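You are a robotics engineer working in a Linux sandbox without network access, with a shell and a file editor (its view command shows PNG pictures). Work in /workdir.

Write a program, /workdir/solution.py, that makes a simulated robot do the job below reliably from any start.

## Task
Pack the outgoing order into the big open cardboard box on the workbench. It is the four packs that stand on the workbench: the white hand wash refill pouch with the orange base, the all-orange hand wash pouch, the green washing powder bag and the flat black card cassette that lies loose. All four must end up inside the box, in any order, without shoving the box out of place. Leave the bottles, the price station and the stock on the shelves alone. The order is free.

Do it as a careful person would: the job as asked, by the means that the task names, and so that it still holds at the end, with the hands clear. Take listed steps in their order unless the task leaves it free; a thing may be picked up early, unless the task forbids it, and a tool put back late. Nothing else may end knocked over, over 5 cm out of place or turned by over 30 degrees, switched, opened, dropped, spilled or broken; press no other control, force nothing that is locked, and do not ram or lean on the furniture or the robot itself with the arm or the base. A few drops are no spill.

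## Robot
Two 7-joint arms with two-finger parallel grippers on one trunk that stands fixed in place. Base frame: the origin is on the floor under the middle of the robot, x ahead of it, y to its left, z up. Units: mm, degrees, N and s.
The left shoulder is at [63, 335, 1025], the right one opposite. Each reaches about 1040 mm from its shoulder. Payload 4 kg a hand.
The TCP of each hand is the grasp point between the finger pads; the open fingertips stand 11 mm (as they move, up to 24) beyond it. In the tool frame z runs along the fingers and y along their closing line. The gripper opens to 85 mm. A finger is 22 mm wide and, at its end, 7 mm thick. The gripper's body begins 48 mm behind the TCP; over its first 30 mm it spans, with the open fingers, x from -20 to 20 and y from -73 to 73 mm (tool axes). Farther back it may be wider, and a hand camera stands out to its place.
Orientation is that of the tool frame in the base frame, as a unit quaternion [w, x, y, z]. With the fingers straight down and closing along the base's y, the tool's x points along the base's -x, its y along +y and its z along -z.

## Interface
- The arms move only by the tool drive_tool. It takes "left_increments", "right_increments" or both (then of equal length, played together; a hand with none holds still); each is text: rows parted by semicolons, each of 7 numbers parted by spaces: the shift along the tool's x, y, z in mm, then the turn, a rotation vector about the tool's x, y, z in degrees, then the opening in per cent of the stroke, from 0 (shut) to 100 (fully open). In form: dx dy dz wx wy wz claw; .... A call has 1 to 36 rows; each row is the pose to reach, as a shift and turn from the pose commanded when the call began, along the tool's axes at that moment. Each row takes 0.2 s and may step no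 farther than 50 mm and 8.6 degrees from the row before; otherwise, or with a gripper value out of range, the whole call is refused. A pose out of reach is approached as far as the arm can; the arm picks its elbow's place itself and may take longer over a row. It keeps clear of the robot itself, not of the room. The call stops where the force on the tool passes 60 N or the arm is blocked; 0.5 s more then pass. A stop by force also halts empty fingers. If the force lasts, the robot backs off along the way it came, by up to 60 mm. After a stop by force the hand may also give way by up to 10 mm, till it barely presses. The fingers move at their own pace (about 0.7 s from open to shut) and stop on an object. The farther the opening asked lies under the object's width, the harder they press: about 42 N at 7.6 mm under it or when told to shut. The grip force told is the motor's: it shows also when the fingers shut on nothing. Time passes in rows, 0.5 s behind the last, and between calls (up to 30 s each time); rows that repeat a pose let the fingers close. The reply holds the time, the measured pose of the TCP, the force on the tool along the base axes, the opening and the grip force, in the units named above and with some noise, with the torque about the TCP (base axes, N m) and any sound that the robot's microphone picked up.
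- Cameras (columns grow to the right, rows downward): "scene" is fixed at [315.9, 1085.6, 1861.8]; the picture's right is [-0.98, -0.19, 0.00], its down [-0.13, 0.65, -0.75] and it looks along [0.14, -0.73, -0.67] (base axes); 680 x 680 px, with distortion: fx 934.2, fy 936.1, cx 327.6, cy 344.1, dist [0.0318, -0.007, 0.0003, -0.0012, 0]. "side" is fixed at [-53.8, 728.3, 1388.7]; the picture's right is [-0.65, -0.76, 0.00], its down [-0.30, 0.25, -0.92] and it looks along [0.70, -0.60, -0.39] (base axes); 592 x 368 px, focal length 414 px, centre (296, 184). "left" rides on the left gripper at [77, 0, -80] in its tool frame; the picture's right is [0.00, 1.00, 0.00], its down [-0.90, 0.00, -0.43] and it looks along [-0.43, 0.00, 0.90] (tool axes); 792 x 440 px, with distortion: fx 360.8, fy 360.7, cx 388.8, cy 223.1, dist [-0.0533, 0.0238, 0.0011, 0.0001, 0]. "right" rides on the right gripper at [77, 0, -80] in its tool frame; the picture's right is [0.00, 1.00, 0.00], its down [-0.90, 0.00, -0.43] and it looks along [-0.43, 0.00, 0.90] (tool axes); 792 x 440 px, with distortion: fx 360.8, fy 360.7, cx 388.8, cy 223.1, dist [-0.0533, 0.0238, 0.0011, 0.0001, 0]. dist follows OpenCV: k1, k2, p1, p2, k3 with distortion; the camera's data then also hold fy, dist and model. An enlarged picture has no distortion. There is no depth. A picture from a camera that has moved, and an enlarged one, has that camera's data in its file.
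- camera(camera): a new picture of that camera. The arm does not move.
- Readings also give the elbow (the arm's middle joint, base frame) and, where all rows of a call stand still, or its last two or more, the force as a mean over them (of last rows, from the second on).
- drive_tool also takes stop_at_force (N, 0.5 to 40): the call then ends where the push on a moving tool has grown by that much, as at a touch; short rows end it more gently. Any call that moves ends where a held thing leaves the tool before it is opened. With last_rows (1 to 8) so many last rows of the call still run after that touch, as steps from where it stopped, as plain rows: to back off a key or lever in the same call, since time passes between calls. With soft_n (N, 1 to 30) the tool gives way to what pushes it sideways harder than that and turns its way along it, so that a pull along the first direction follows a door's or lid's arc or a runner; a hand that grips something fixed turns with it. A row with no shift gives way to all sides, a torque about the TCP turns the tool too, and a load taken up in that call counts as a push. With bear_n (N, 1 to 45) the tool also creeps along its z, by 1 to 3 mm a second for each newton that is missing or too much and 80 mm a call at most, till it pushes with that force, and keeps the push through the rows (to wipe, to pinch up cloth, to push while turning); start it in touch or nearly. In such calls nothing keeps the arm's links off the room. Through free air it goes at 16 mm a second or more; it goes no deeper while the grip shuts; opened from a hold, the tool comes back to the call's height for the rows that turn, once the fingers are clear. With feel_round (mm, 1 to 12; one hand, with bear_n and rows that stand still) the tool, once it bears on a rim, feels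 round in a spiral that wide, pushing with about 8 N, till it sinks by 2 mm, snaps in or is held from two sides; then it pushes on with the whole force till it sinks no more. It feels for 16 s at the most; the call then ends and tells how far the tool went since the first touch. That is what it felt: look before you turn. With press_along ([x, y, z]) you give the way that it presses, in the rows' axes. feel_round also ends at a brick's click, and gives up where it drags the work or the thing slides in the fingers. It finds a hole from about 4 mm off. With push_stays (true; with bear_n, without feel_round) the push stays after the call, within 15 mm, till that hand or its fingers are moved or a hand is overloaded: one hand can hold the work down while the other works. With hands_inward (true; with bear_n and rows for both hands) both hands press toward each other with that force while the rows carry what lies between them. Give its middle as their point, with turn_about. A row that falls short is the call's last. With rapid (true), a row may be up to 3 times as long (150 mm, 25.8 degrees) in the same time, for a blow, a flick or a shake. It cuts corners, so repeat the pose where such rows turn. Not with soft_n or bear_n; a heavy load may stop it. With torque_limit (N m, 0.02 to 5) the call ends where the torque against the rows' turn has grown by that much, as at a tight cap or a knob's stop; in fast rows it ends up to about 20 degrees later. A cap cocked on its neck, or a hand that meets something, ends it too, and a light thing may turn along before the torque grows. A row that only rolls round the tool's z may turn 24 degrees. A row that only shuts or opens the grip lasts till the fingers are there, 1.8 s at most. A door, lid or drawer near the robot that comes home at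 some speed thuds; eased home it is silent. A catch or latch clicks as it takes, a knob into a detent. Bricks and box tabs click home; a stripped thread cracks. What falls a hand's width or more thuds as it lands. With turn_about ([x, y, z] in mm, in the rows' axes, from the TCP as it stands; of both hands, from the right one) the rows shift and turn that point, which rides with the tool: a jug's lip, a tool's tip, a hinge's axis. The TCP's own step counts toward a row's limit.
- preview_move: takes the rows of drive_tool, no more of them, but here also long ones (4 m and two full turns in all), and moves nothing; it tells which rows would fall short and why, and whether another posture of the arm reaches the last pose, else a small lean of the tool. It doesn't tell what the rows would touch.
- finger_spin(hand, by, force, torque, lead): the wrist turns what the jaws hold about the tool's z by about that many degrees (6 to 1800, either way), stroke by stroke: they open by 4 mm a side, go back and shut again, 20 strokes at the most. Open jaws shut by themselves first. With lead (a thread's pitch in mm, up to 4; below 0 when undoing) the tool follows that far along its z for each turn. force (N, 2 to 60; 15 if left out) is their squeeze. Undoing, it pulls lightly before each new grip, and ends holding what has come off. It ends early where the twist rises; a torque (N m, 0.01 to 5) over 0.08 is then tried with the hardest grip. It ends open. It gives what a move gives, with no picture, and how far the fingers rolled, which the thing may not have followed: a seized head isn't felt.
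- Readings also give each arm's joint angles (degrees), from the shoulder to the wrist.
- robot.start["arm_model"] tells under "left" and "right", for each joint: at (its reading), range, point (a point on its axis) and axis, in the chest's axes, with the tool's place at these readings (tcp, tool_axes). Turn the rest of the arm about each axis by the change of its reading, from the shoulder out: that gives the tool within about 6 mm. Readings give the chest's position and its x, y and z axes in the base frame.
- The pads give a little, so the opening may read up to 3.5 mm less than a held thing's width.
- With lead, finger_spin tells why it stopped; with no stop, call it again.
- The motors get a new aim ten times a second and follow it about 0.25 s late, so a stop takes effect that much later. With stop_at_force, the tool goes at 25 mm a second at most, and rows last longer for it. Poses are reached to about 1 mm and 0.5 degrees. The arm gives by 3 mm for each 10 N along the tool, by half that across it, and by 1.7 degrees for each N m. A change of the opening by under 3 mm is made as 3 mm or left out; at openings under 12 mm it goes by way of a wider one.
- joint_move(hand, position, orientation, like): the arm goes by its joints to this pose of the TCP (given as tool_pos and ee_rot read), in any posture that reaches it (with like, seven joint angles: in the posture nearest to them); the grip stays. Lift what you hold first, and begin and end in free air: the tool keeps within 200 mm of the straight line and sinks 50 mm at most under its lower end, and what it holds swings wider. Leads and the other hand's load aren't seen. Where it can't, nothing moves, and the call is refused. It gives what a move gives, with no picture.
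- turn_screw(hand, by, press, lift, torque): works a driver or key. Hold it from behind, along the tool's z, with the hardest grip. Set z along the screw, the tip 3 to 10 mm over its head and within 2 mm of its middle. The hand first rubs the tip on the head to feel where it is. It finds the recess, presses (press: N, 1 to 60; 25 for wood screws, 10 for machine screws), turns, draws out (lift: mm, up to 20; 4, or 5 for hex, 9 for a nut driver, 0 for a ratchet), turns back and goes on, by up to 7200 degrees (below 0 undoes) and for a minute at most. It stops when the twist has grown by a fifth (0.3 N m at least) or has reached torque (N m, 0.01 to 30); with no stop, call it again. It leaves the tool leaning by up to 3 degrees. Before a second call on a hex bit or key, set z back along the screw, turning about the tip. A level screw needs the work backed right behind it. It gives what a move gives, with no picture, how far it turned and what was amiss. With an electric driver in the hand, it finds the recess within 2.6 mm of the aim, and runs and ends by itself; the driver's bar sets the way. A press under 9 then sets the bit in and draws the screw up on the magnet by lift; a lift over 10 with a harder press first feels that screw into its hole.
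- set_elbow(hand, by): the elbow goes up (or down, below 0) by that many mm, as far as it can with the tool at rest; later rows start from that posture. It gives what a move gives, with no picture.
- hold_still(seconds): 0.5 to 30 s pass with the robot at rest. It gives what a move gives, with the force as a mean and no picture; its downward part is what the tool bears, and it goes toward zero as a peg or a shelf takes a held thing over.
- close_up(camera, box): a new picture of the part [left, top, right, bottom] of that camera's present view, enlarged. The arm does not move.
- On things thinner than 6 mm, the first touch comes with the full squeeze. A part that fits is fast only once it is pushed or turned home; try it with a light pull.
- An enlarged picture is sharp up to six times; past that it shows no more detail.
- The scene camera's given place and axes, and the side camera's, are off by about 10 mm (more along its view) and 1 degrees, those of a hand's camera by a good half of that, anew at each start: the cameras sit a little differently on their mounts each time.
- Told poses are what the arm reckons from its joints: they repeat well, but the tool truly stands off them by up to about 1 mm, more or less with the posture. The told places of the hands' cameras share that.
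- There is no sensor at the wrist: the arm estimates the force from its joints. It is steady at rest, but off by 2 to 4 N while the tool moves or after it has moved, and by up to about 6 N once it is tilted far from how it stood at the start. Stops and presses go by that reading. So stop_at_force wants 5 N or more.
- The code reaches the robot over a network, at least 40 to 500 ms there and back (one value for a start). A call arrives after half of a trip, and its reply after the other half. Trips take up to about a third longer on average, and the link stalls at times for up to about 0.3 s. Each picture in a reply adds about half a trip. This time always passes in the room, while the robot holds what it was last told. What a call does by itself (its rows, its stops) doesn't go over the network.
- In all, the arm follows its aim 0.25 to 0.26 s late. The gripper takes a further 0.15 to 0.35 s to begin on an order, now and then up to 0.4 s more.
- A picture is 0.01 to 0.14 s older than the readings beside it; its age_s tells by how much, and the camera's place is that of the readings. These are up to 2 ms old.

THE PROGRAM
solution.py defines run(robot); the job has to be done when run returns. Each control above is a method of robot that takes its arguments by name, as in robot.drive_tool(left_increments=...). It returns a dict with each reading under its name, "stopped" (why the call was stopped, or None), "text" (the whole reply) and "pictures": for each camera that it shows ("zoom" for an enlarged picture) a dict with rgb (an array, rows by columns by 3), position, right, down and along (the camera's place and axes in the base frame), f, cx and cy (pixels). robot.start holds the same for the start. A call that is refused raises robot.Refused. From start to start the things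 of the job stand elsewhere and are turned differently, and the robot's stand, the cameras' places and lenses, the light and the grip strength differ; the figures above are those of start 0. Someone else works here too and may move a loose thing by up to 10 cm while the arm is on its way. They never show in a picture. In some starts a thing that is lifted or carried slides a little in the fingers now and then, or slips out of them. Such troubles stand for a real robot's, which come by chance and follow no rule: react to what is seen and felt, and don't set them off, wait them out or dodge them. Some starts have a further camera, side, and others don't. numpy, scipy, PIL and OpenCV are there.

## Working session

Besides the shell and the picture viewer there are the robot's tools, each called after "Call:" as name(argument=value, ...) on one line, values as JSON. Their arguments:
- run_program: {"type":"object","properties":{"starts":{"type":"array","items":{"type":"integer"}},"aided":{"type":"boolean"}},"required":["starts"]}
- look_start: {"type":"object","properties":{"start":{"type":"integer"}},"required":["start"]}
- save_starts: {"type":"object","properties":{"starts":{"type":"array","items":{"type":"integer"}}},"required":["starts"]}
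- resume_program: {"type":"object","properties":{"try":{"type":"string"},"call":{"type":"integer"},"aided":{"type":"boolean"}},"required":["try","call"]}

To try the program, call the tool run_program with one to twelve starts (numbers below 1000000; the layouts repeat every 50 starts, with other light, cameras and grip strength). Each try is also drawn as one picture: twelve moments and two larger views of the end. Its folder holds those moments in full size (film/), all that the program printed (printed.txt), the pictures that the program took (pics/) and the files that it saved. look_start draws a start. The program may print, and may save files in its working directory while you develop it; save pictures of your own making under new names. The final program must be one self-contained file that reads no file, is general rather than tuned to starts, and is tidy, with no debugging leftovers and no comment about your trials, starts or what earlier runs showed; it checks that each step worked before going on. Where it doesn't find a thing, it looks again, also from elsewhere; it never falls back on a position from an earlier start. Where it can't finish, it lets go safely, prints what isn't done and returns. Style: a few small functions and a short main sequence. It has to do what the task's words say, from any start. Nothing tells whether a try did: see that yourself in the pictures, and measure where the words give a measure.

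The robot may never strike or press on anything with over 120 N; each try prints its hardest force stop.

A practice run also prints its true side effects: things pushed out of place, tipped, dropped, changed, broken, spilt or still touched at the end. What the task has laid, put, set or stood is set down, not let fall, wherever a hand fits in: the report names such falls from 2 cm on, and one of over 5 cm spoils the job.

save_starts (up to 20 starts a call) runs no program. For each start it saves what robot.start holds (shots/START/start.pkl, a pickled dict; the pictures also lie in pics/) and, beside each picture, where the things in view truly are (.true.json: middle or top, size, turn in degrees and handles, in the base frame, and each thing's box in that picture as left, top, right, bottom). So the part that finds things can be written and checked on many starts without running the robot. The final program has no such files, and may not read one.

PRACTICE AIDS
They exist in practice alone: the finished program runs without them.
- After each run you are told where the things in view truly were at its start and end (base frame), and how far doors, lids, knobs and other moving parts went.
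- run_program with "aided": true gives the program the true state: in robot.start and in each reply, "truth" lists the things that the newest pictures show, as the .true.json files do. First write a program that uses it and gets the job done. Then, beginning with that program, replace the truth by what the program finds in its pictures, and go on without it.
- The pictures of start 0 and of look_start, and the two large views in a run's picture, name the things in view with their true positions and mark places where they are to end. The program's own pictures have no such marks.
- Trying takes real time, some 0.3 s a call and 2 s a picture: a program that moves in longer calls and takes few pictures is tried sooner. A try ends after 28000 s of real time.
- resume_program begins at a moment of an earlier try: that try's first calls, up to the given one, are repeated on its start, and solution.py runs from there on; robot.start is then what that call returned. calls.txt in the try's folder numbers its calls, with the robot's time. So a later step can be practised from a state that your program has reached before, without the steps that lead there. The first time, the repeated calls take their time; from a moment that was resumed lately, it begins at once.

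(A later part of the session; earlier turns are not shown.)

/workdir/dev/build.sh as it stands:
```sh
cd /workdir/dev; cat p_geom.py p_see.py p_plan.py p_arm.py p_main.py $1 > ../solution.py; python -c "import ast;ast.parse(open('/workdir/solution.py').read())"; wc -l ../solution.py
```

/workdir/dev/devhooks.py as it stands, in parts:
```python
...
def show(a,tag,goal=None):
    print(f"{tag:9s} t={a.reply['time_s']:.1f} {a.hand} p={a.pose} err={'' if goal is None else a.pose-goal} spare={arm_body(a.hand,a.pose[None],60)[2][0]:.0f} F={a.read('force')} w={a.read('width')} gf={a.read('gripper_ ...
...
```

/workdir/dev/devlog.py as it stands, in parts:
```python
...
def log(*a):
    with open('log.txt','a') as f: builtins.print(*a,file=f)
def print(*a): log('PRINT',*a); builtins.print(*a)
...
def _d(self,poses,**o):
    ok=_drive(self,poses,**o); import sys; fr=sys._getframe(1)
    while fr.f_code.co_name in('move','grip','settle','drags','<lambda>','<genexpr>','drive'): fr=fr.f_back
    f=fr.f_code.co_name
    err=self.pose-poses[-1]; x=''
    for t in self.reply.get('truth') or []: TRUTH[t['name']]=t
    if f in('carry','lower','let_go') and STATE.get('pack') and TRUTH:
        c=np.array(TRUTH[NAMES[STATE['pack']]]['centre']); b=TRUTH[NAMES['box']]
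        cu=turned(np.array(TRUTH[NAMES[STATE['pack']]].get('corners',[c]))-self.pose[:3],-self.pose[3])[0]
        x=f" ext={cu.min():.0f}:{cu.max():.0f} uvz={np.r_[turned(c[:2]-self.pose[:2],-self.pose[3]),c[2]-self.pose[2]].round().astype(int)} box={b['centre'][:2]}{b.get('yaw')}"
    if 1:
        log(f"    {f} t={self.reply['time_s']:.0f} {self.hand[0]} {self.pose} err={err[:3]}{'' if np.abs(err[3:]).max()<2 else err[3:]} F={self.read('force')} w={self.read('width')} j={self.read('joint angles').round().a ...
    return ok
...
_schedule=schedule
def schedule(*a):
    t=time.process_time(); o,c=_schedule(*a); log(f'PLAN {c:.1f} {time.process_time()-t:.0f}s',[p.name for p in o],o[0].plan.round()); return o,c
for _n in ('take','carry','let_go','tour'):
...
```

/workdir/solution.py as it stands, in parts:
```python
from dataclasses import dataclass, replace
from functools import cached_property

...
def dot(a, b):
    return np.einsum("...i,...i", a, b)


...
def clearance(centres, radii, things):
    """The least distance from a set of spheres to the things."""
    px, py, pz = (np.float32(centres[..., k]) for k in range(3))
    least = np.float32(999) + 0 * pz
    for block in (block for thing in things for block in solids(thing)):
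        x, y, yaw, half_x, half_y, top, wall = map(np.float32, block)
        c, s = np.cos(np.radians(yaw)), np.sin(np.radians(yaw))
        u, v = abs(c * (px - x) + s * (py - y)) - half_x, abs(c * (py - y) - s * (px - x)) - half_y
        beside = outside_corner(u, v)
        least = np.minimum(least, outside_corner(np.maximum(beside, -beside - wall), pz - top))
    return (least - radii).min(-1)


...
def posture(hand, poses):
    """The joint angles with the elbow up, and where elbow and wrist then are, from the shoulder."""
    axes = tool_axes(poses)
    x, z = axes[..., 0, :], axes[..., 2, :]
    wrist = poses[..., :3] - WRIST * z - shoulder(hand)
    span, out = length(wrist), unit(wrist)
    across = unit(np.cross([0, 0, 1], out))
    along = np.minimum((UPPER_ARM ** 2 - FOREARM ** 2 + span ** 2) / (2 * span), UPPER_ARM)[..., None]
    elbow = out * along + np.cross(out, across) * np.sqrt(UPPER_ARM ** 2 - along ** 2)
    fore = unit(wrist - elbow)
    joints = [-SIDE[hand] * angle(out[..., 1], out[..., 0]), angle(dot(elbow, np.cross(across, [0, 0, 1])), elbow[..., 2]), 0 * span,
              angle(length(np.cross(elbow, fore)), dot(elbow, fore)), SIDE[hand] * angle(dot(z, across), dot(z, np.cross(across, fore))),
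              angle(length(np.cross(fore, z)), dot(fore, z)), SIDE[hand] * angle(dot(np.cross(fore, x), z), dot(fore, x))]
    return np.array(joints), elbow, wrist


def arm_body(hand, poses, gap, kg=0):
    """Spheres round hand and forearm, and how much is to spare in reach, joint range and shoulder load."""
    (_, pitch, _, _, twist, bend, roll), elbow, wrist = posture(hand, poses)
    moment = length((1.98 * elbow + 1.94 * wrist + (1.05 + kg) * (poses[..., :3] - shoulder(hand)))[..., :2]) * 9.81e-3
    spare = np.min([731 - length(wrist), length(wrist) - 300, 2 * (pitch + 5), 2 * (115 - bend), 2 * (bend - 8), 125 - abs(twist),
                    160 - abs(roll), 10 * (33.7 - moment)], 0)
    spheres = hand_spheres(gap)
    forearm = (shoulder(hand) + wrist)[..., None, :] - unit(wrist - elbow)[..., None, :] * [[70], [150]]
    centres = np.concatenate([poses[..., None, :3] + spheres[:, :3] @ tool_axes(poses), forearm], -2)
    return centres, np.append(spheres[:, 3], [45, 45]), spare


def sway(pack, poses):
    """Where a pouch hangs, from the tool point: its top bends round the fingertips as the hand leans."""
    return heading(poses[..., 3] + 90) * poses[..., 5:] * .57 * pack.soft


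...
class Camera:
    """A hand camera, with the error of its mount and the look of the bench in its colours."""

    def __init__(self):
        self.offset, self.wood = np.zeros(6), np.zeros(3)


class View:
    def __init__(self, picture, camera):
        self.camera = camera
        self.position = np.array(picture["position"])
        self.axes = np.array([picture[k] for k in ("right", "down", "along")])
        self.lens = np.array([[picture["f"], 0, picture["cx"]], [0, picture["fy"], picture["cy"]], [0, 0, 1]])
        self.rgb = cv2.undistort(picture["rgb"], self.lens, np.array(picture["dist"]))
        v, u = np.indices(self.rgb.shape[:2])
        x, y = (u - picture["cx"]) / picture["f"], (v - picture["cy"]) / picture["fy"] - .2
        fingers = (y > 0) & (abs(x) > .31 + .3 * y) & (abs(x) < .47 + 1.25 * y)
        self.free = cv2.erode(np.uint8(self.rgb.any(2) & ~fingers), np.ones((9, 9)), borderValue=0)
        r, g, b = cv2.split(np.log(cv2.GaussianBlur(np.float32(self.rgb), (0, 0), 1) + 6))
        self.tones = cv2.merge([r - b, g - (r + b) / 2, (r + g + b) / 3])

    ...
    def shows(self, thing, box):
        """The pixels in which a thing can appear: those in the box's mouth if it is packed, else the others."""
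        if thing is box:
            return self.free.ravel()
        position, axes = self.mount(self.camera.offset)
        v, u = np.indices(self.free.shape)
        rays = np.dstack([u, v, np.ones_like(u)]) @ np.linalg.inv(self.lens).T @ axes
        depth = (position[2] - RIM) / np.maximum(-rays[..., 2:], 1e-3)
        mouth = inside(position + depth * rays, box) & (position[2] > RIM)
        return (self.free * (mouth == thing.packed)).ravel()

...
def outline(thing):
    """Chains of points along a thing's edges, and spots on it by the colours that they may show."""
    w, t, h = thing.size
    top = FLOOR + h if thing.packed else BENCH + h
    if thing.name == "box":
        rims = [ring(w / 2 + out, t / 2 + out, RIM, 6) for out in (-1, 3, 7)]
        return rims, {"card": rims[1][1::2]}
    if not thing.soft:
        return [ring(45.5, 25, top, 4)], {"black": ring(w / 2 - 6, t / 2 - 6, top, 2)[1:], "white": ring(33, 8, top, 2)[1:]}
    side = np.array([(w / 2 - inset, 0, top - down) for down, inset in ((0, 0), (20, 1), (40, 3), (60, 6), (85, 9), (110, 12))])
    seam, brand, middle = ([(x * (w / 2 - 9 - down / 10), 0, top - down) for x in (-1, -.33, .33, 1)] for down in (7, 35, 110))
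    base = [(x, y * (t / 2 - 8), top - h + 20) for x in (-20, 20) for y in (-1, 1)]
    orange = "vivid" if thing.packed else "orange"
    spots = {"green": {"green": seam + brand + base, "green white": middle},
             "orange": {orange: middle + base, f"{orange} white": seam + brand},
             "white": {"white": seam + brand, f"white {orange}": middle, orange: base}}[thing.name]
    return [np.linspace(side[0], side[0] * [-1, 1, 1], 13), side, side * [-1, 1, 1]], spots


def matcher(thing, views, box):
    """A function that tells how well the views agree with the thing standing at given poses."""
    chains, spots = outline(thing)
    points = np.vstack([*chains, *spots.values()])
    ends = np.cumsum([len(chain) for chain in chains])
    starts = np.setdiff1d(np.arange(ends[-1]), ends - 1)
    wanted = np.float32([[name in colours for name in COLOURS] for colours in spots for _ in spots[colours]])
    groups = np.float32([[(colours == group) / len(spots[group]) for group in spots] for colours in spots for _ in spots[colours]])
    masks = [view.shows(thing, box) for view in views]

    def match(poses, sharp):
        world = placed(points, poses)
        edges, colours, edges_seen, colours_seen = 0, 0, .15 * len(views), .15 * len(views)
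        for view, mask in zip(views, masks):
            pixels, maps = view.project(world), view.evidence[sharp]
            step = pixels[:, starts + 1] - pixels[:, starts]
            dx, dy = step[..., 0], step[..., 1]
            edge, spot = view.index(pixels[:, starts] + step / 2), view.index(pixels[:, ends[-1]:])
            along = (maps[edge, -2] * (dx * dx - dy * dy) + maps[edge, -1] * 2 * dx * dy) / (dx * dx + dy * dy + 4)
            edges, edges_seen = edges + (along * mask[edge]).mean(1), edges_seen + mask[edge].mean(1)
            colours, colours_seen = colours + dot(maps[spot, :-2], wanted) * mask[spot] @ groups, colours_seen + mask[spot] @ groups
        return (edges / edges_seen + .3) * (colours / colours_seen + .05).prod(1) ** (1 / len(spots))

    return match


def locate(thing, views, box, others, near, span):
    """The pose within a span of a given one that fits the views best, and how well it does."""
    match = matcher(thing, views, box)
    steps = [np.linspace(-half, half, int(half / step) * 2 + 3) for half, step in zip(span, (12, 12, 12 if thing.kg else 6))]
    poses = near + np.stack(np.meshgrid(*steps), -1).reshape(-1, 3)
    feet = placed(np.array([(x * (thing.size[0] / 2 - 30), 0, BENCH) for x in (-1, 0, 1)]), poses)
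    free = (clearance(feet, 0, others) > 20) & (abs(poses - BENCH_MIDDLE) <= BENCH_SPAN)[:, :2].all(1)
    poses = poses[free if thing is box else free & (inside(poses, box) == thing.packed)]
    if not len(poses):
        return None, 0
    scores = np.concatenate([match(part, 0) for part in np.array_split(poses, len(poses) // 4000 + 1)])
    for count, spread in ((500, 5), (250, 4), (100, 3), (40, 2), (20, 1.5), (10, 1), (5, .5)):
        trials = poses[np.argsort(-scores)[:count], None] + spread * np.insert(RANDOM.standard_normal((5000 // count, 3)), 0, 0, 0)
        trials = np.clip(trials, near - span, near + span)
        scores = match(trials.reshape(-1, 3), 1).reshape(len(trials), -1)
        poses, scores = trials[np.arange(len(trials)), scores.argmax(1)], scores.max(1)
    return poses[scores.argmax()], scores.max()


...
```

```bash
cd /workdir/dev; mkdir -p bak3; cp p_*.py devlog.py bak3/; cat > p_geom.py <<'E'
"""Packs the four packs on the workbench into the open box.

The hand cameras find the box and the packs by matching their outlines and colours. A planner gives each pack a
grasp and a place on the floor of the box. Each pack is looked at again, taken, set down by touch and looked for
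in the box.

Units are mm, degrees and N. A thing's pose is (x, y, yaw). A tool pose is (x, y, z, azimuth, tilt, lean): with tilt
and lean 0 the fingers point down and close across the azimuth.
"""
from dataclasses import dataclass, replace
from functools import cached_property

import cv2
import numpy as np
from scipy.optimize import least_squares
from scipy.spatial.transform import Rotation

BENCH, FLOOR, RIM, CLEAR = 760.0, 765.0, 1000.0, 1085.0  # heights: bench top, box floor, box rim, free travel
BENCH_MIDDLE, BENCH_SPAN = np.array([665, 0, 0]), np.array([335, 720, 96])
SURVEY = np.array([(500, 300, 1270, -80, 20, 28), (560, 170, 1340, -20, 45, 0), (690, 360, 1270, 0, 38, 0),
                   (500, 450, 1320, 10, 38, 0)])  # the left hand's outlooks over the bench; the last is its home
SEEN, SEEN_INSIDE = .38, .55  # the least match that counts, on the bench and in the box
COLOURS = ("white", "green", "orange", "vivid", "black", "card")

SIDE = {"left": 1, "right": -1}
UPPER_ARM, FOREARM, WRIST = 420.8, 314.4, 309.5
CAMERA_PLACE, CAMERA_AIM = np.array([77, 0, -80]), np.array([-.34, 0, .94])
DEPTH = 47  # how far under its top seam a pouch is pinched
SPREAD = np.array([50, 16, 15, 30, 40, 10, 45, 35, 25, 15, 15, 12, 35, 15])  # search width for each figure of a plan
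EASE = np.array([300, 1e9, 150, 100, 120, 60, 1e9, 1e9, 250, 150, 150, 100, 250, 60])  # how freely each may grow

UP = np.array([0, 0, 1.0, 0, 0, 0])
FLIP = Rotation.from_euler("x", 180, degrees=True)
RANDOM = np.random.default_rng(0)


@dataclass(eq=False)
class Thing:
    name: str
    size: tuple
    kg: float
    sure: float  # the match that two close views must reach
    pose: np.ndarray = None
    plan: np.ndarray = None
    packed: bool = False
    seen: bool = False
    doubted: bool = False

    @property
    def soft(self):
        return self.size[2] > 100

    @property
    def gap(self):
        return 55 if self.soft else 85

    @property
    def hand(self):
        return "left" if self.pose[1] > 0 else "right"


class Stuck(Exception):
    """The job cannot safely go on."""


# ---------------------------------------------------------------- geometry

def wrap(turn, period=360):
    return (turn + period / 2) % period - period / 2


def angle(sine, cosine):
    return np.degrees(np.arctan2(sine, cosine))


def heading(turn):
    return np.stack([np.cos(np.radians(turn)), np.sin(np.radians(turn))], -1)


def turned(points, turn):
    c, s = np.cos(np.radians(turn)), np.sin(np.radians(turn))
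    x, y = points[..., 0], points[..., 1]
    return c * x - s * y, s * x + c * y


def placed(points, poses):
    x, y = turned(points, poses[..., 2:])
    return np.stack(np.broadcast_arrays(x + poses[..., :1], y + poses[..., 1:2], points[..., 2]), -1)


def inside(points, box, margin=0):
    u, v = turned(points[..., :2] - box.pose[:2], -box.pose[2])
    return (abs(u) < box.size[0] / 2 + margin) & (abs(v) < box.size[1] / 2 + margin)


def dot(a, b):
    return np.einsum("...i,...i", a, b)


def length(v):
    return np.sqrt(dot(v, v) + 1e-9)


def unit(v):
    return v / length(v)[..., None]


def ramp(value, none, full):
    return np.clip((value - none) / (full - none), 0, 1)


def between(corners, steps):
    """Evenly spaced points on each leg of a chain, without its first corner."""
    share = np.linspace(0, 1, steps + 1)[1:, None]
    legs = corners[..., :-1, None, :] * (1 - share) + corners[..., 1:, None, :] * share
    return legs.reshape(*corners.shape[:-2], -1, corners.shape[-1])


def attitude(poses):
    return Rotation.from_euler("ZXY", poses[..., [3, 5, 4]] * [1, 1, -1], degrees=True) * FLIP


def tool_axes(poses):
    (ca, ct, cl), (sa, st, sl) = (np.moveaxis(f(np.radians(poses[..., 3:])), -1, 0) for f in (np.cos, np.sin))
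    x = np.stack([ca * ct + sa * sl * st, sa * ct - ca * sl * st, cl * st], -1)
    y = np.stack([sa * cl, -ca * cl, -sl], -1)
    return np.stack([x, y, np.cross(x, y)], -2)


# ---------------------------------------------------------------- bodies

def shoulder(hand):
    return np.array([63, 334.5 * SIDE[hand], 1025])


def bearing(hand, point):
    d = point[..., :2] - shoulder(hand)[:2]
    return angle(d[..., 1], d[..., 0])


def posture(hand, poses):
    """The joint angles with the elbow up, and where elbow and wrist then are, from the shoulder."""
    axes = tool_axes(poses)
    x, z = axes[..., 0, :], axes[..., 2, :]
    wrist = poses[..., :3] - WRIST * z - shoulder(hand)
    span, out = length(wrist), unit(wrist)
    across = unit(np.cross([0, 0, 1], out))
    along = np.minimum((UPPER_ARM ** 2 - FOREARM ** 2 + span ** 2) / (2 * span), UPPER_ARM)[..., None]
    elbow = out * along + np.cross(out, across) * np.sqrt(UPPER_ARM ** 2 - along ** 2)
    fore = unit(wrist - elbow)
    joints = [-SIDE[hand] * angle(out[..., 1], out[..., 0]),
              angle(dot(elbow, np.cross(across, [0, 0, 1])), elbow[..., 2]),
              0 * span,
              angle(length(np.cross(elbow, fore)), dot(elbow, fore)),
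              SIDE[hand] * angle(dot(z, across), dot(z, np.cross(across, fore))),
              angle(length(np.cross(fore, z)), dot(fore, z)),
              SIDE[hand] * angle(dot(np.cross(fore, x), z), dot(fore, x))]
    return np.array(joints), elbow, wrist


def hand_spheres(gap):
    """Spheres (x, y, z, radius) round the gripper and its camera, in tool axes."""
    tip = 24 - 13 * (gap / 85) ** 3
    half = [(7, gap / 2 + 4, tip - 4, 5), (-7, gap / 2 + 4, tip - 4, 5), (0, gap / 2 + 3, tip - 24, 11),
            (0, gap / 2 + 14, tip - 52, 17), (0, 29 + .32 * gap, tip - 71, 18), (0, 44 + .14 * gap, tip - 90, 20),
            (58, 27, -158, 28)]
    body = [(0, 0, -70, 22), (0, 0, -130, 45), (0, 0, -185, 40), (0, 0, -235, 40), (0, 0, -295, 48),
            (-43, 0, -102, 24), (81, 0, -102, 26)]
    return np.array(half + [(x, -y, z, r) for x, y, z, r in half] + body)


def arm_body(hand, poses, gap, kg=0):
    """Spheres round hand and forearm, and how much is to spare in reach, joint range and shoulder load."""
    (_, pitch, _, _, twist, bend, roll), elbow, wrist = posture(hand, poses)
    lever = 1.98 * elbow + 1.94 * wrist + (1.05 + kg) * (poses[..., :3] - shoulder(hand))
    spare = np.min([731 - length(wrist), length(wrist) - 300, 2 * (pitch + 5), 2 * (115 - bend), 2 * (bend - 8),
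                    125 - abs(twist), 160 - abs(roll), 10 * (33.7 - 9.81e-3 * length(lever[..., :2]))], 0)
    spheres = hand_spheres(gap)
    forearm = (shoulder(hand) + wrist)[..., None, :] - unit(wrist - elbow)[..., None, :] * [[70], [150]]
    centres = np.concatenate([poses[..., None, :3] + spheres[:, :3] @ tool_axes(poses), forearm], -2)
    return centres, np.append(spheres[:, 3], [45, 45]), spare


def pack_spheres(pack):
    """Spheres (x, y, z, radius) that fill a pack as it stands on the bench."""
    w, t, h = pack.size
    if not pack.soft:
        return np.array([(x * (w / 2 - 12), y * (t / 2 - 12), BENCH + h / 2, h / 2)
                         for x in (-1, 0, 1) for y in (-1, 1)])
    return np.array([(x * (w / 2 - 48), 0, BENCH + z, t / 2) for x in (-1, 1) for z in (t / 2, 85)]
                    + [(x * (w / 2 - 12), 0, BENCH + 12, 12) for x in (-1, 1)]
                    + [(x * (w / 2 - 10), 0, BENCH + h - z, 12) for x in (-1, 1) for z in (10, 65, 130)])


def sway(pack, poses):
    """Where a pouch hangs, from the tool point: its top bends round the fingertips as the hand leans."""
    return heading(poses[..., 3] + 90) * poses[..., 5:] * .57 * pack.soft


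def pack_body(pack, grasps, poses):
    """The spheres of a held pack. A pouch follows most of the hand's tilt and none of its lean."""
    spheres = pack_spheres(pack)
    follow = [1, 1, 1, 1, .8, 0] if pack.soft else 1
    start, end = (p[..., :3] + np.insert(sway(pack, p), 2, 0, -1) for p in (grasps, poses))
    held = (placed(spheres, pack.pose) - start[..., None, :]) @ tool_axes(grasps * follow).swapaxes(-1, -2)
    return end[..., None, :] + held @ tool_axes(poses * follow), spheres[:, 3]


def blocks(thing):
    """A thing as an obstacle: upright blocks (half length, half width, top, wall thickness)."""
    w, t, h = thing.size
    if thing.name == "box":
        return [(w / 2 + 8, t / 2 + 8, RIM, 8), (w / 2 + 21, t / 2 + 21, RIM - 70, 21)]
    if thing.soft:
        return [(w / 2 - 22, t / 2 - 11, BENCH + .6 * h, 999), (w / 2 - 8, 3, FLOOR + h, 999)]
    return [(w / 2 + 6, t / 2 + 6, FLOOR + h, 999)]


def past_corner(a, b):
    return np.sqrt(np.maximum(a, 0) ** 2 + np.maximum(b, 0) ** 2) + np.minimum(np.maximum(a, b), 0)


def clearance(centres, radii, things):
    """The least distance from a set of spheres to the things."""
    centres = np.float32(centres)
    least = np.full_like(centres[..., 2], 999)
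    for thing in things:
        u, v = np.abs(turned(centres[..., :2] - np.float32(thing.pose[:2]), -np.float32(thing.pose[2])))
        for half_x, half_y, top, wall in blocks(thing):
            beside = past_corner(u - half_x, v - half_y)
            least = np.minimum(least, past_corner(np.maximum(beside, -beside - wall), centres[..., 2] - top))
    return (least - radii).min(-1)
E
cat > p_see.py <<'E'


# ---------------------------------------------------------------- seeing

class Camera:
    """A hand camera, with the error of its mount and the look of the bench in its colours."""

    def __init__(self):
        self.offset, self.wood = np.zeros(6), np.zeros(3)


class View:
    """A picture without distortion; `free` marks what the fingers do not hide."""

    def __init__(self, picture, camera):
        self.camera = camera
        self.position = np.array(picture["position"])
        self.axes = np.array([picture[k] for k in ("right", "down", "along")])
        self.lens = np.array([[picture["f"], 0, picture["cx"]], [0, picture["fy"], picture["cy"]], [0, 0, 1]])
        self.rgb = cv2.undistort(picture["rgb"], self.lens, np.array(picture["dist"]))
        v, u = np.indices(self.rgb.shape[:2])
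        x, y = (u - picture["cx"]) / picture["f"], (v - picture["cy"]) / picture["fy"] - .2
        fingers = (y > 0) & (abs(x) > .31 + .3 * y) & (abs(x) < .47 + 1.25 * y)
        self.free = cv2.erode(np.uint8(self.rgb.any(2) & ~fingers), np.ones((9, 9)), borderValue=0)
        r, g, b = cv2.split(np.log(cv2.GaussianBlur(np.float32(self.rgb), (0, 0), 1) + 6))
        self.tones = cv2.merge([r - b, g - (r + b) / 2, (r + g + b) / 3])

    def mount(self, offset):
        turn = Rotation.from_rotvec(offset[3:], degrees=True).as_matrix()
        return self.position + offset[:3] @ self.axes, turn.T @ self.axes

    def project(self, points):
        position, axes = self.mount(self.camera.offset)
        seen = np.float32(points - position) @ np.float32(self.lens @ axes).T
        return seen[..., :2] / np.maximum(seen[..., 2:], 1)

    def index(self, pixels):
        row, column = (np.clip(pixels[..., 1 - k] + .5, 0, self.free.shape[k] - 1).astype(int) for k in (0, 1))
        return row * self.free.shape[1] + column

    def shows(self, thing, box):
        """The pixels in which a thing can appear: those in the box's mouth if it is packed, else the others."""
        if thing is box:
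            return self.free.ravel()
        position, axes = self.mount(self.camera.offset)
        v, u = np.indices(self.free.shape)
        rays = np.dstack([u, v, np.ones_like(u)]) @ np.linalg.inv(self.lens).T @ axes
        depth = (position[2] - RIM) / np.maximum(-rays[..., 2:], 1e-3)
        mouth = inside(position + depth * rays, box) & (position[2] > RIM)
        return (self.free * (mouth == thing.packed)).ravel()

    @cached_property
    def evidence(self):
        """Pixel by pixel, blurred and sharp: the colours that the things have, then the edges by their direction."""
        warm, green, light = np.moveaxis(self.tones - self.camera.wood, -1, 0)
        cool = ramp(warm, -.06, -.14) * ramp(warm, -.7, -.5)
        colours = {"white": cool * ramp(green, .02, -.01) * ramp(light, -1.2, -.7),
                   "green": np.maximum(cool * ramp(green, .01, .04), ramp(warm, .35, .15) * ramp(green, .05, .1)),
                   "orange": ramp(warm, .1, .35),
                   "vivid": ramp(warm, .55, .9),
                   "black": ramp(warm, -.05, -.2) * ramp(light - cv2.GaussianBlur(light, (0, 0), 12), 0, -.2),
                   "card": ramp(warm, -.2, -.08) * ramp(warm, .7, .4)}
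        dx, dy = (cv2.Sobel(self.tones * np.float32([1, 2, 1.5]), -1, *order) / 8 for order in ((1, 0), (0, 1)))
        power = cv2.GaussianBlur((dx * dx + dy * dy).sum(2), (0, 0), 5) + .02 ** 2
        edges = [(dy * dy - dx * dx).sum(2) / power, -2 * (dx * dy).sum(2) / power]
        maps = np.float32(np.dstack([colours[name] for name in COLOURS] + edges) * self.free[..., None])
        return [np.float16(m).reshape(-1, maps.shape[2]) for m in (cv2.GaussianBlur(maps, (0, 0), 4), maps)]


def shared_points(views):
    """For each point that two views share: the numbers of the views, and its ray in each."""
    sift, rays, marks = cv2.SIFT_create(2500, contrastThreshold=.02), [], []
    for view in views:
        points, described = sift.detectAndCompute(view.rgb, view.free)
        rays.append(unit(np.array([(*point.pt, 1) for point in points]) @ np.linalg.inv(view.lens).T))
        marks.append(described)
    return np.array([(i, j, *rays[i][best.queryIdx], *rays[j][best.trainIdx])
                     for j in range(len(views)) for i in range(j)
                     for best, second in cv2.BFMatcher().knnMatch(marks[i], marks[j], k=2)
                     if best.distance < .75 * second.distance])


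def meet(mounts, pairs):
    """By how many pixels each pair of rays misses, how high over the bench they meet, and whether that is of use."""
    positions, axes = (np.array(part) for part in zip(*mounts))
    i, j = pairs[:, :2].T.astype(int)
    a, b = (pairs[:, None, 2:5] @ axes[i])[:, 0], (pairs[:, None, 5:] @ axes[j])[:, 0]
    base, normal = positions[j] - positions[i], np.cross(a, b)
    depths = np.array([dot(np.cross(base, ray), normal) / (dot(normal, normal) + 1e-9) for ray in (b, a)])
    miss = 360 * dot(base, unit(normal)) / (np.hypot(*depths) + 1e-9)
    return miss, positions[i, 2] + a[:, 2] * depths[0] - BENCH, (depths.min(0) > 180) & (dot(normal, normal) > .01)


def bench_tone(views):
    bench = np.mgrid[480:900:10, -450:450:10, BENCH:BENCH + 1].reshape(3, -1).T
    spots = [(view, view.index(view.project(bench))) for view in views]
    tones = np.vstack([view.tones.reshape(-1, 3)[at[view.free.flat[at] > 0]] for view, at in spots])
    return np.median(tones[tones[:, 2] > np.median(tones[:, 2])], 0)


def calibrate(views, cameras):
    """Finds how the hand cameras sit on their mounts, and what colour each gives the bench."""
    def mounts(offsets):
        return [view.mount(offsets.reshape(-1, 6)[cameras.index(view.camera)]) for view in views]

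    def errors(offsets):
        miss, height, _ = meet(mounts(offsets), pairs)
        return np.r_[miss, height[on_bench] / 5, offsets / spread]

    spread = np.tile([5, 5, 5, .5, .5, .5], len(cameras))
    offsets, on_bench, pairs = 0 * spread, [], shared_points(views)
    miss, _, usable = meet(mounts(offsets), pairs)
    pairs = pairs[usable & (abs(miss) < 10)]
    for scale in (3, 1, .5):
        offsets = least_squares(errors, offsets, loss="cauchy", f_scale=scale, x_scale=spread).x
        on_bench = abs(meet(mounts(offsets), pairs)[1]) < 10
    for camera, offset in zip(cameras, offsets.reshape(-1, 6)):
        camera.offset = offset
        camera.wood = bench_tone([view for view in views if view.camera is camera])


def ring(half_x, half_y, z, steps):
    corners = np.array([(half_x * x, half_y * y, z) for x, y in ((1, 1), (-1, 1), (-1, -1), (1, -1), (1, 1))])
    return np.vstack([corners[0], between(corners, steps)])


def outline(thing):
    """Chains of points along a thing's edges, and spots on it by the colours that they may show."""
    w, t, h = thing.size
    top = FLOOR + h if thing.packed else BENCH + h
    if thing.name == "box":
        rims = [ring(w / 2 + out, t / 2 + out, RIM, 6) for out in (-1, 3, 7)]
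        return rims, {"card": rims[1][1::2]}
    if not thing.soft:
        label = ring(45.5, 25, top, 4)
        return [label], {"black": ring(w / 2 - 6, t / 2 - 6, top, 2)[1:], "white": ring(33, 8, top, 2)[1:]}
    side = np.array([(w / 2 - inset, 0, top - down)
                     for down, inset in ((0, 0), (20, 1), (40, 3), (60, 6), (85, 9), (110, 12))])
    seam, brand, middle = ([(x * (w / 2 - 9 - down / 10), 0, top - down) for x in (-1, -.33, .33, 1)]
                           for down in (7, 35, 110))
    base = [(x, y * (t / 2 - 8), top - h + 20) for x in (-20, 20) for y in (-1, 1)]
    orange = "vivid" if thing.packed else "orange"
    spots = {"green": {"green": seam + brand + base, "green white": middle},
             "orange": {orange: middle + base, f"{orange} white": seam + brand},
             "white": {"white": seam + brand, f"white {orange}": middle, orange: base}}[thing.name]
    return [np.linspace(side[0], side[0] * [-1, 1, 1], 13), side, side * [-1, 1, 1]], spots


def matcher(thing, views, box):
    """A function that tells how well the views agree with the thing standing at given poses."""
    chains, spots = outline(thing)
    points = np.vstack([*chains, *spots.values()])
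    ends = np.cumsum([len(chain) for chain in chains])
    starts = np.setdiff1d(np.arange(ends[-1]), ends - 1)
    kinds = [kind for kind in spots for _ in spots[kind]]
    wanted = np.float32([[colour in kind for colour in COLOURS] for kind in kinds])
    groups = np.float32([[(kind == group) / len(spots[group]) for group in spots] for kind in kinds])
    masks = [view.shows(thing, box) for view in views]

    def match(poses, sharp):
        world = placed(points, poses)
        edges, colours, edges_seen, colours_seen = 0, 0, .15 * len(views), .15 * len(views)
        for view, mask in zip(views, masks):
            pixels, maps = view.project(world), view.evidence[sharp]
            step = pixels[:, starts + 1] - pixels[:, starts]
            dx, dy = step[..., 0], step[..., 1]
            edge, spot = view.index(pixels[:, starts] + step / 2), view.index(pixels[:, ends[-1]:])
            along = (maps[edge, -2] * (dx * dx - dy * dy) + maps[edge, -1] * 2 * dx * dy) / (dx * dx + dy * dy + 4)
            edges += (along * mask[edge]).mean(1)
            edges_seen += mask[edge].mean(1)
            colours += dot(maps[spot, :-2], wanted) * mask[spot] @ groups
            colours_seen += mask[spot] @ groups
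        return (edges / edges_seen + .3) * (colours / colours_seen + .05).prod(1) ** (1 / len(spots))

    return match


def locate(thing, views, box, others, near, span):
    """The pose within a span of a given one that fits the views best, and how well it does."""
    match, span = matcher(thing, views, box), np.array(span)
    grid = (12, 12, 6 if thing is box else 12)
    steps = [np.linspace(-half, half, int(half / step) * 2 + 3) for half, step in zip(span, grid)]
    poses = near + np.stack(np.meshgrid(*steps), -1).reshape(-1, 3)
    feet = placed(np.array([(x * (thing.size[0] / 2 - 30), 0, BENCH) for x in (-1, 0, 1)]), poses)
    free = (clearance(feet, 0, others) > 20) & (abs(poses - BENCH_MIDDLE) <= BENCH_SPAN)[:, :2].all(1)
    poses = poses[free if thing is box else free & (inside(poses, box) == thing.packed)]
    if not len(poses):
        return near, 0
    scores = np.concatenate([match(part, 0) for part in np.array_split(poses, len(poses) // 4000 + 1)])
    for count, spread in ((500, 5), (250, 4), (100, 3), (40, 2), (20, 1.5), (10, 1), (5, .5)):
        shifts = spread * np.vstack([np.zeros(3), RANDOM.standard_normal((5000 // count, 3))])
        guesses = np.clip(poses[np.argsort(-scores)[:count], None] + shifts, near - span, near + span)
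        scores = match(guesses.reshape(-1, 3), 1).reshape(len(guesses), -1)
        poses, scores = guesses[np.arange(len(guesses)), scores.argmax(1)], scores.max(1)
    return poses[scores.argmax()], scores.max()
E
cat > p_plan.py <<'E'


# ---------------------------------------------------------------- planning

def minimise(cost, guess, spread, rounds=12, count=120):
    """A random search that narrows round its best samples."""
    mean, spread = np.array(guess, float), np.array(spread, float)
    best, least = mean, np.inf
    for _ in range(rounds):
        samples = np.vstack([best, mean + spread * RANDOM.standard_normal((count, len(mean)))])
        costs = cost(samples)
        elite = samples[np.argsort(costs)[:count // 8]]
        best, least = elite[0], costs.min()
        mean, spread = elite.mean(0), .35 * spread + .7 * elite.std(0)
    return best, least


def short(value, wish, need):
    """A cost: 0 for a value that is as wished, 1 for one that just does, and steeply more below that."""
    return (np.clip(wish - value, 0, wish - need) / (wish - need)) ** 2 + np.maximum(need - value, 0)


def at_level(pack, grasps, poses, level):
    """The poses moved up or down until the held pack's underside is at a level."""
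    centres, radii = pack_body(pack, grasps, poses)
    return poses + UP * (level - (centres[..., 2] - radii).min(-1))[:, None]


def eased(pack, poses, back, incline):
    """The poses drawn back toward the shoulder and inclined outward, which saves reach."""
    out, none = bearing(pack.hand, poses), 0 * back
    moved = poses + np.c_[-back[:, None] * heading(out), none, none, incline[:, None] * heading(out - poses[:, 3])]
    moved[:, :2] += sway(pack, poses) - sway(pack, moved)
    return moved


def transfer(pack, box, plans):
    """The tool's way: hover, grasp, lifted, high, over the box, nearly down, as low as the hand fits, the floor."""
    face, tilt, lean, along, back, incline, u, v, turn, pitch, lean_in, drop, back_in, incline_in = plans.T
    out = bearing(pack.hand, pack.pose)
    azimuth, tilt = out + face + wrap(pack.pose[2] - out - face, 180), np.clip(tilt, -15, 45)
    cos, sin = heading(tilt).T
    depth = np.minimum(DEPTH, 52 * cos - 20 * abs(sin)) if pack.soft else 6 + 0 * cos
    at = pack.pose[:2] + heading(azimuth) * np.clip(along, -42, 42)[:, None] * (not pack.soft)
    grasp = np.c_[at, BENCH + pack.size[2] - depth, azimuth, tilt, lean * heading(out - azimuth)[:, 1] * pack.soft]
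    spot = box.pose[:2] + np.c_[turned(np.c_[u, v], box.pose[2])]
    down = np.c_[spot, 0 * u, bearing(pack.hand, spot) + turn, tilt + pitch, lean_in * heading(-turn)[:, 1] * pack.soft]
    for pose in (grasp, down):
        pose[:, :2] -= sway(pack, pose)
    floor = at_level(pack, grasp, down, FLOOR)
    down = floor + np.maximum(drop, 0)[:, None] * UP
    high = at_level(pack, grasp, eased(pack, grasp, back, incline), RIM + 30)
    over = at_level(pack, grasp, eased(pack, down, back_in, incline_in), RIM + 30)
    lifted = eased(pack, grasp, back, 0 * back) + 40 * UP
    return np.stack([grasp + 85 * UP, grasp, lifted, high, over, down + 40 * UP, down, floor], 1)


def trouble(pack, box, others, reserved, plans):
    """What each plan costs: too little reach or room, a poor grip, a pouch held askew, a gap under the pack."""
    way, things = transfer(pack, box, plans), [box, *others]
    poses = np.concatenate([way[:, :3], between(way[:, 2:4], 3), way[:, 3:5].mean(1, keepdims=True),
                            way[:, 4:5], between(way[:, 4:6], 3), way[:, 6:7]], 1)
    centres, radii, spare = arm_body(pack.hand, poses, pack.gap, pack.kg * (np.arange(12) > 1)[:, None])
    body, sizes = pack_body(pack, way[:, 1:2], np.concatenate([poses[:, 1:-1], way[:, 7:]], 1))
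    room, middle = clearance(body, sizes, things), body[:, -1].mean(1)
    taking = room[:, :5].min(1) + np.maximum(15 - room[:, 0], 0)
    putting = np.minimum(room[:, 6:].min(1), clearance(body[:, -1], sizes, reserved))
    outside = np.abs(turned(middle[:, :2] - box.pose[:2], -box.pose[2])).T - np.array(box.size[:2]) / 2 + 45
    fall = middle[:, 2] - pack_spheres(pack)[:, 2].mean() - (FLOOR - BENCH) + way[:, 6, 2] - way[:, 7, 2]
    shallow = way[:, 1, 2] + DEPTH - BENCH - pack.size[2]
    swing = abs(poses[..., 4] - poses[:, :1, 4]).max(1)
    hanging = (pack.kg * shallow / 9) ** 2 + short(-swing, 0, -15) + ((way[:, [1, 6], 5] / [35, 11]) ** 2).sum(1)
    return (short(spare.min(1), 15, 0) + 4 * np.maximum(-spare.min(1), 0)
            + short(clearance(centres, radii, things).min(1), 28, 8) + short(taking, 25, 8) + short(putting, 28, 10)
            + 5 * np.maximum(outside.max(1), 0) + short(-fall, 0, -42) + fall / 20 + hanging * pack.soft
            + short(-abs(poses[..., 5]).max(1), -25, -45) + ((plans[:, 1] - 15) / 45) ** 2 + ((plans / EASE) ** 2).sum(1))


def as_packed(pack, box):
    """The pack as it will stand at the end of its plan."""
    way = transfer(pack, box, pack.plan[None])[0]
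    return replace(pack, pose=np.r_[pack_body(pack, way[1], way[6])[0].mean(0)[:2], way[6, 3]], packed=True)


def plan_one(pack, box, others, corner):
    """Plans one pack's way toward a corner of the box; tells its cost."""
    def cost(plans):
        return trouble(pack, box, others, [], plans) - plans[:, 6:8] @ corner / 150

    turns = wrap(box.pose[2] - bearing(pack.hand, box.pose) + np.array([0, 90]), 180)
    guesses = [[0, 20, 5, 0, 20, 5, *corner * [80, 50], turn, 0, 0, 0, 10, 10] for turn in turns]
    if not pack.soft:
        guesses.append([0, -10, 0, 42, 0, 0, 0, 0, 0, 65, 0, 0, 10, 5])
    rough, _ = min((minimise(cost, guess, SPREAD, 9) for guess in guesses), key=lambda found: found[1])
    pack.plan, _ = minimise(cost, rough, SPREAD / 4)
    return trouble(pack, box, others, [], pack.plan[None])[0]


def draft(todo, packed, box, shuffle):
    """Gives each pack a corner of the box, and an order in which none is in another's way."""
    corners = np.array([(1, 1), (1, -1), (-1, 1), (-1, -1)])
    x, y = turned(corners * box.size[:2], box.pose[2])
    corners = corners[RANDOM.permutation(4) if shuffle else np.lexsort([-x, y < np.median(y)])]
    for pack in packed[:4 - len(todo)]:
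        corners = np.delete(corners, np.argmax(corners @ turned(pack.pose[:2] - box.pose[:2], -box.pose[2])), 0)
    todo = sorted(todo, key=lambda pack: (pack.soft, pack.hand, -pack.pose[0]))
    corner, order = dict(zip(todo, corners)), []
    while todo:
        for pack in todo + todo[:1]:
            others = packed + [as_packed(p, box) for p in order] + [p for p in todo if p is not pack]
            if plan_one(pack, box, others, corner[pack]) < 10:
                break
        todo.remove(pack)
        order.append(pack)
    return order


def polish(order, packed, box):
    """Improves each plan in turn, leaving room for those that follow; tells the worst cost."""
    costs = []
    for k, pack in enumerate(order):
        spots = [as_packed(p, box) for p in order]
        others = packed + spots[:k] + order[k + 1:]
        pack.plan, cost = minimise(partial(trouble, pack, box, others, spots[k + 1:]), pack.plan, SPREAD / 4)
        costs.append(cost)
    return max(costs)


def schedule(todo, packed, box):
    """The packs in the order to take them, each with its plan."""
    best, least = todo, np.inf
    for attempt in range(10):
        order = [replace(pack) for pack in todo]
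        if attempt or any(pack.plan is None for pack in order):
            order = draft(order, packed, box, attempt > 0)
        worst = polish(order, packed, box)
        if worst > 3:
            worst = polish(order, packed, box)
        if worst < least:
            best, least = order, worst
        if least < 3.5 + .4 * attempt:
            break
    return best


def viewpoint(hand, target, eye, things):
    """A pose that brings the hand's camera close to the eye point, looking at the target."""
    def cost(poses):
        centres, radii, spare = arm_body(hand, poses, 85)
        axes = tool_axes(poses)
        camera = poses[:, :3] + CAMERA_PLACE @ axes
        aim = unit(target - camera) - CAMERA_AIM @ axes
        return (short(spare, 20, 5) + short(clearance(centres, radii, things), 60, 40)
                + np.maximum(CLEAR - poses[:, 2], 0) + (length(camera - eye) / 50) ** 2 + (length(aim) / .15) ** 2
                + ((poses[:, 3] - bearing(hand, poses)) / 40) ** 2 + (poses[:, 5] / 25) ** 2)

    out = bearing(hand, target)
    guess = [*eye[:2] - 50 * heading(out), eye[2] - 100, out, 30, 0]
    return minimise(cost, guess, [60, 60, 40, 20, 15, 15], 16, 160)[0]
E
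sed -i 's/from functools import cached_property/from functools import cached_property, partial/' p_geom.py
cat > p_arm.py <<'E'


# ---------------------------------------------------------------- moving

def aloft(pose):
    return pose + max(CLEAR - pose[2], 0) * UP


class Arm:
    """One arm. Its moves tell whether they arrived."""

    def __init__(self, robot, hand):
        self.robot, self.hand, self.reply, self.gap = robot, hand, robot.start, 85
        self.camera = Camera()
        self.mirror = np.array([1, SIDE[hand], 1, SIDE[hand], 1, SIDE[hand]])

    def read(self, name):
        return np.array(self.reply[f"{self.hand}_{name}"], float)

    @property
    def pose(self):
        at, turn = self.read("tool_pos"), Rotation.from_quat(np.roll(self.read("ee_rot"), -1)) * FLIP
        azimuth, lean, tilt = turn.as_euler("ZXY", degrees=True)
        rolled = bearing(self.hand, at) - SIDE[self.hand] * self.read("joint angles")[6]
        return np.array([*at, rolled + wrap(azimuth - rolled), -tilt, lean])

    def drive(self, poses, **options):
        for first in range(0, len(poses), 36):
            part, here = poses[first:first + 36], self.pose
            back = attitude(here).inv()
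            rows = np.c_[back.apply(part[:, :3] - here[:3]), (back * attitude(part)).as_rotvec(degrees=True)]
            text = "; ".join(" ".join(f"{v:.2f}" for v in (*row, self.gap / .85)) for row in rows)
            try:
                self.reply = self.robot.drive_tool(**{f"{self.hand}_increments": text}, **options)
            except self.robot.Refused:
                return False
            if self.reply["stopped"] or length(self.pose[:3] - part[-1, :3]) > 12:
                return False
        return True

    def move(self, *corners, step=36.0, **options):
        """Goes straight from corner to corner, with a gentle start and stop."""
        way = np.vstack([self.pose, *corners])
        legs = np.diff(way, axis=0)
        marks = np.r_[0, np.cumsum(np.maximum(length(legs[:, :3]) / step, abs(legs[:, 3:]).sum(1) / 7.5))]
        at = np.linspace(0, marks[-1], int(marks[-1]) + 2)
        at = np.convolve(np.r_[0, 0, at, at[-1], at[-1]], np.ones(3) / 3, "valid")[1:]
        return self.drive(np.stack([np.interp(at, marks, part) for part in way.T], 1), **options)

    def rise(self):
        if self.pose[2] < CLEAR - 10:
            self.move(aloft(self.pose))

    def travel(self, pose):
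        """Goes to a pose in free air by the joints, which also brings the elbow back up."""
        self.rise()
        try:
            self.reply = self.robot.joint_move(hand=self.hand, position=pose[:3].tolist(),
                                               orientation=np.roll(attitude(pose).as_quat(), 1).tolist(),
                                               like=posture(self.hand, pose)[0].tolist())
        except self.robot.Refused:
            self.move(pose)

    def settle(self, pose, force):
        """Goes down to a pose unless something is in the way; a stop that leaves the load as it was is passed."""
        load = self.load()
        for _ in range(6):
            height = self.pose[2]
            if self.move(pose, step=8, stop_at_force=force):
                return True
            if load - self.load() > force - 2 or height - self.pose[2] < 4 or self.read("width") < .6:
                break
        return False

    def drags(self, pose, limit):
        """Moves to a pose and tells whether the hand then bears more than the limit."""
        self.move(pose, step=8)
        if self.reply["stopped"]:
            return True
        self.reply = self.robot.hold_still(seconds=.6)
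        return self.load() > limit

    def grip(self, gap):
        self.gap = gap
        self.drive(self.pose[None])

    def holds(self, pack):
        low, high = (.6, 25) if pack.soft else (pack.size[1] - 6, pack.size[1] + 4)
        return low < self.read("width") < high

    def load(self):
        return -self.read("force")[2]

    def look(self):
        return View(self.robot.camera(camera=self.hand)["pictures"][self.hand], self.camera)
E
cat > p_main.py <<'E'


# ---------------------------------------------------------------- the job

class Job:
    def __init__(self, robot):
        self.arms = {hand: Arm(robot, hand) for hand in SIDE}
        self.box = Thing("box", (362, 271, 240), 0, .75)
        self.packs = [Thing("cassette", (114, 74, 30), .2, 1.5), Thing("green", (160, 78, 220), 1.05, 1.1),
                      Thing("orange", (135, 74, 225), .75, 1.1), Thing("white", (125, 72, 225), .75, .8)]
        self.busy, self.blocked = None, []

    def known(self, but=None):
        return [thing for thing in (self.box, *self.packs) if thing.pose is not None and thing is not but]

    def way(self, pack):
        return transfer(pack, self.box, pack.plan[None])[0]

    def use(self, hand):
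        """Sends the other arm home, so that only one is over the bench."""
        if self.busy and self.busy.hand != hand:
            self.busy.travel(SURVEY[-1] * self.busy.mirror)
        self.busy = self.arms.get(hand)
        return self.busy

    def tour(self, stray):
        """Views of the whole bench, from the outlooks or from places beside them."""
        views = []
        for hand in sorted(SIDE, key=lambda hand: self.arms[hand] is not self.busy):
            arm = self.use(hand)
            for pose in SURVEY:
                arm.travel(pose * arm.mirror + stray * RANDOM.uniform(-1, 1, 6) * [40, 50, 20, 20, 6, 12])
                views.append(arm.look())
        return views

    def look_round(self, arm, target, aside, above):
        """Two views of a point, from above and from either side."""
        views = []
        for side in (1, -1):
            arm.travel(viewpoint(arm.hand, target, target + np.r_[side * aside, above], self.known()))
            views.append(arm.look())
        return views

    def find(self, views):
        """Places the box and the packs that are not in it; the surest match claims its spot first."""
        pose, score = locate(self.box, views, self.box, [], BENCH_MIDDLE, BENCH_SPAN * [1, .5, 1])
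        if score > self.box.sure:
            self.box.pose = pose
        missing, fits = [pack for pack in self.packs if not pack.packed], {}
        for pack in missing:
            pack.pose = None
        while missing and self.box.pose is not None:
            for pack in missing:
                if pack not in fits or any(length(fits[pack][0][:2] - p.pose[:2]) < 110 for p in self.known(self.box)):
                    fits[pack] = locate(pack, views, self.box, self.known(), BENCH_MIDDLE, BENCH_SPAN)
            pack = max(missing, key=lambda pack: fits[pack][1])
            pack.seen = fits[pack][1] > SEEN
            pack.pose = fits[pack][0] if pack.seen else None
            missing.remove(pack)

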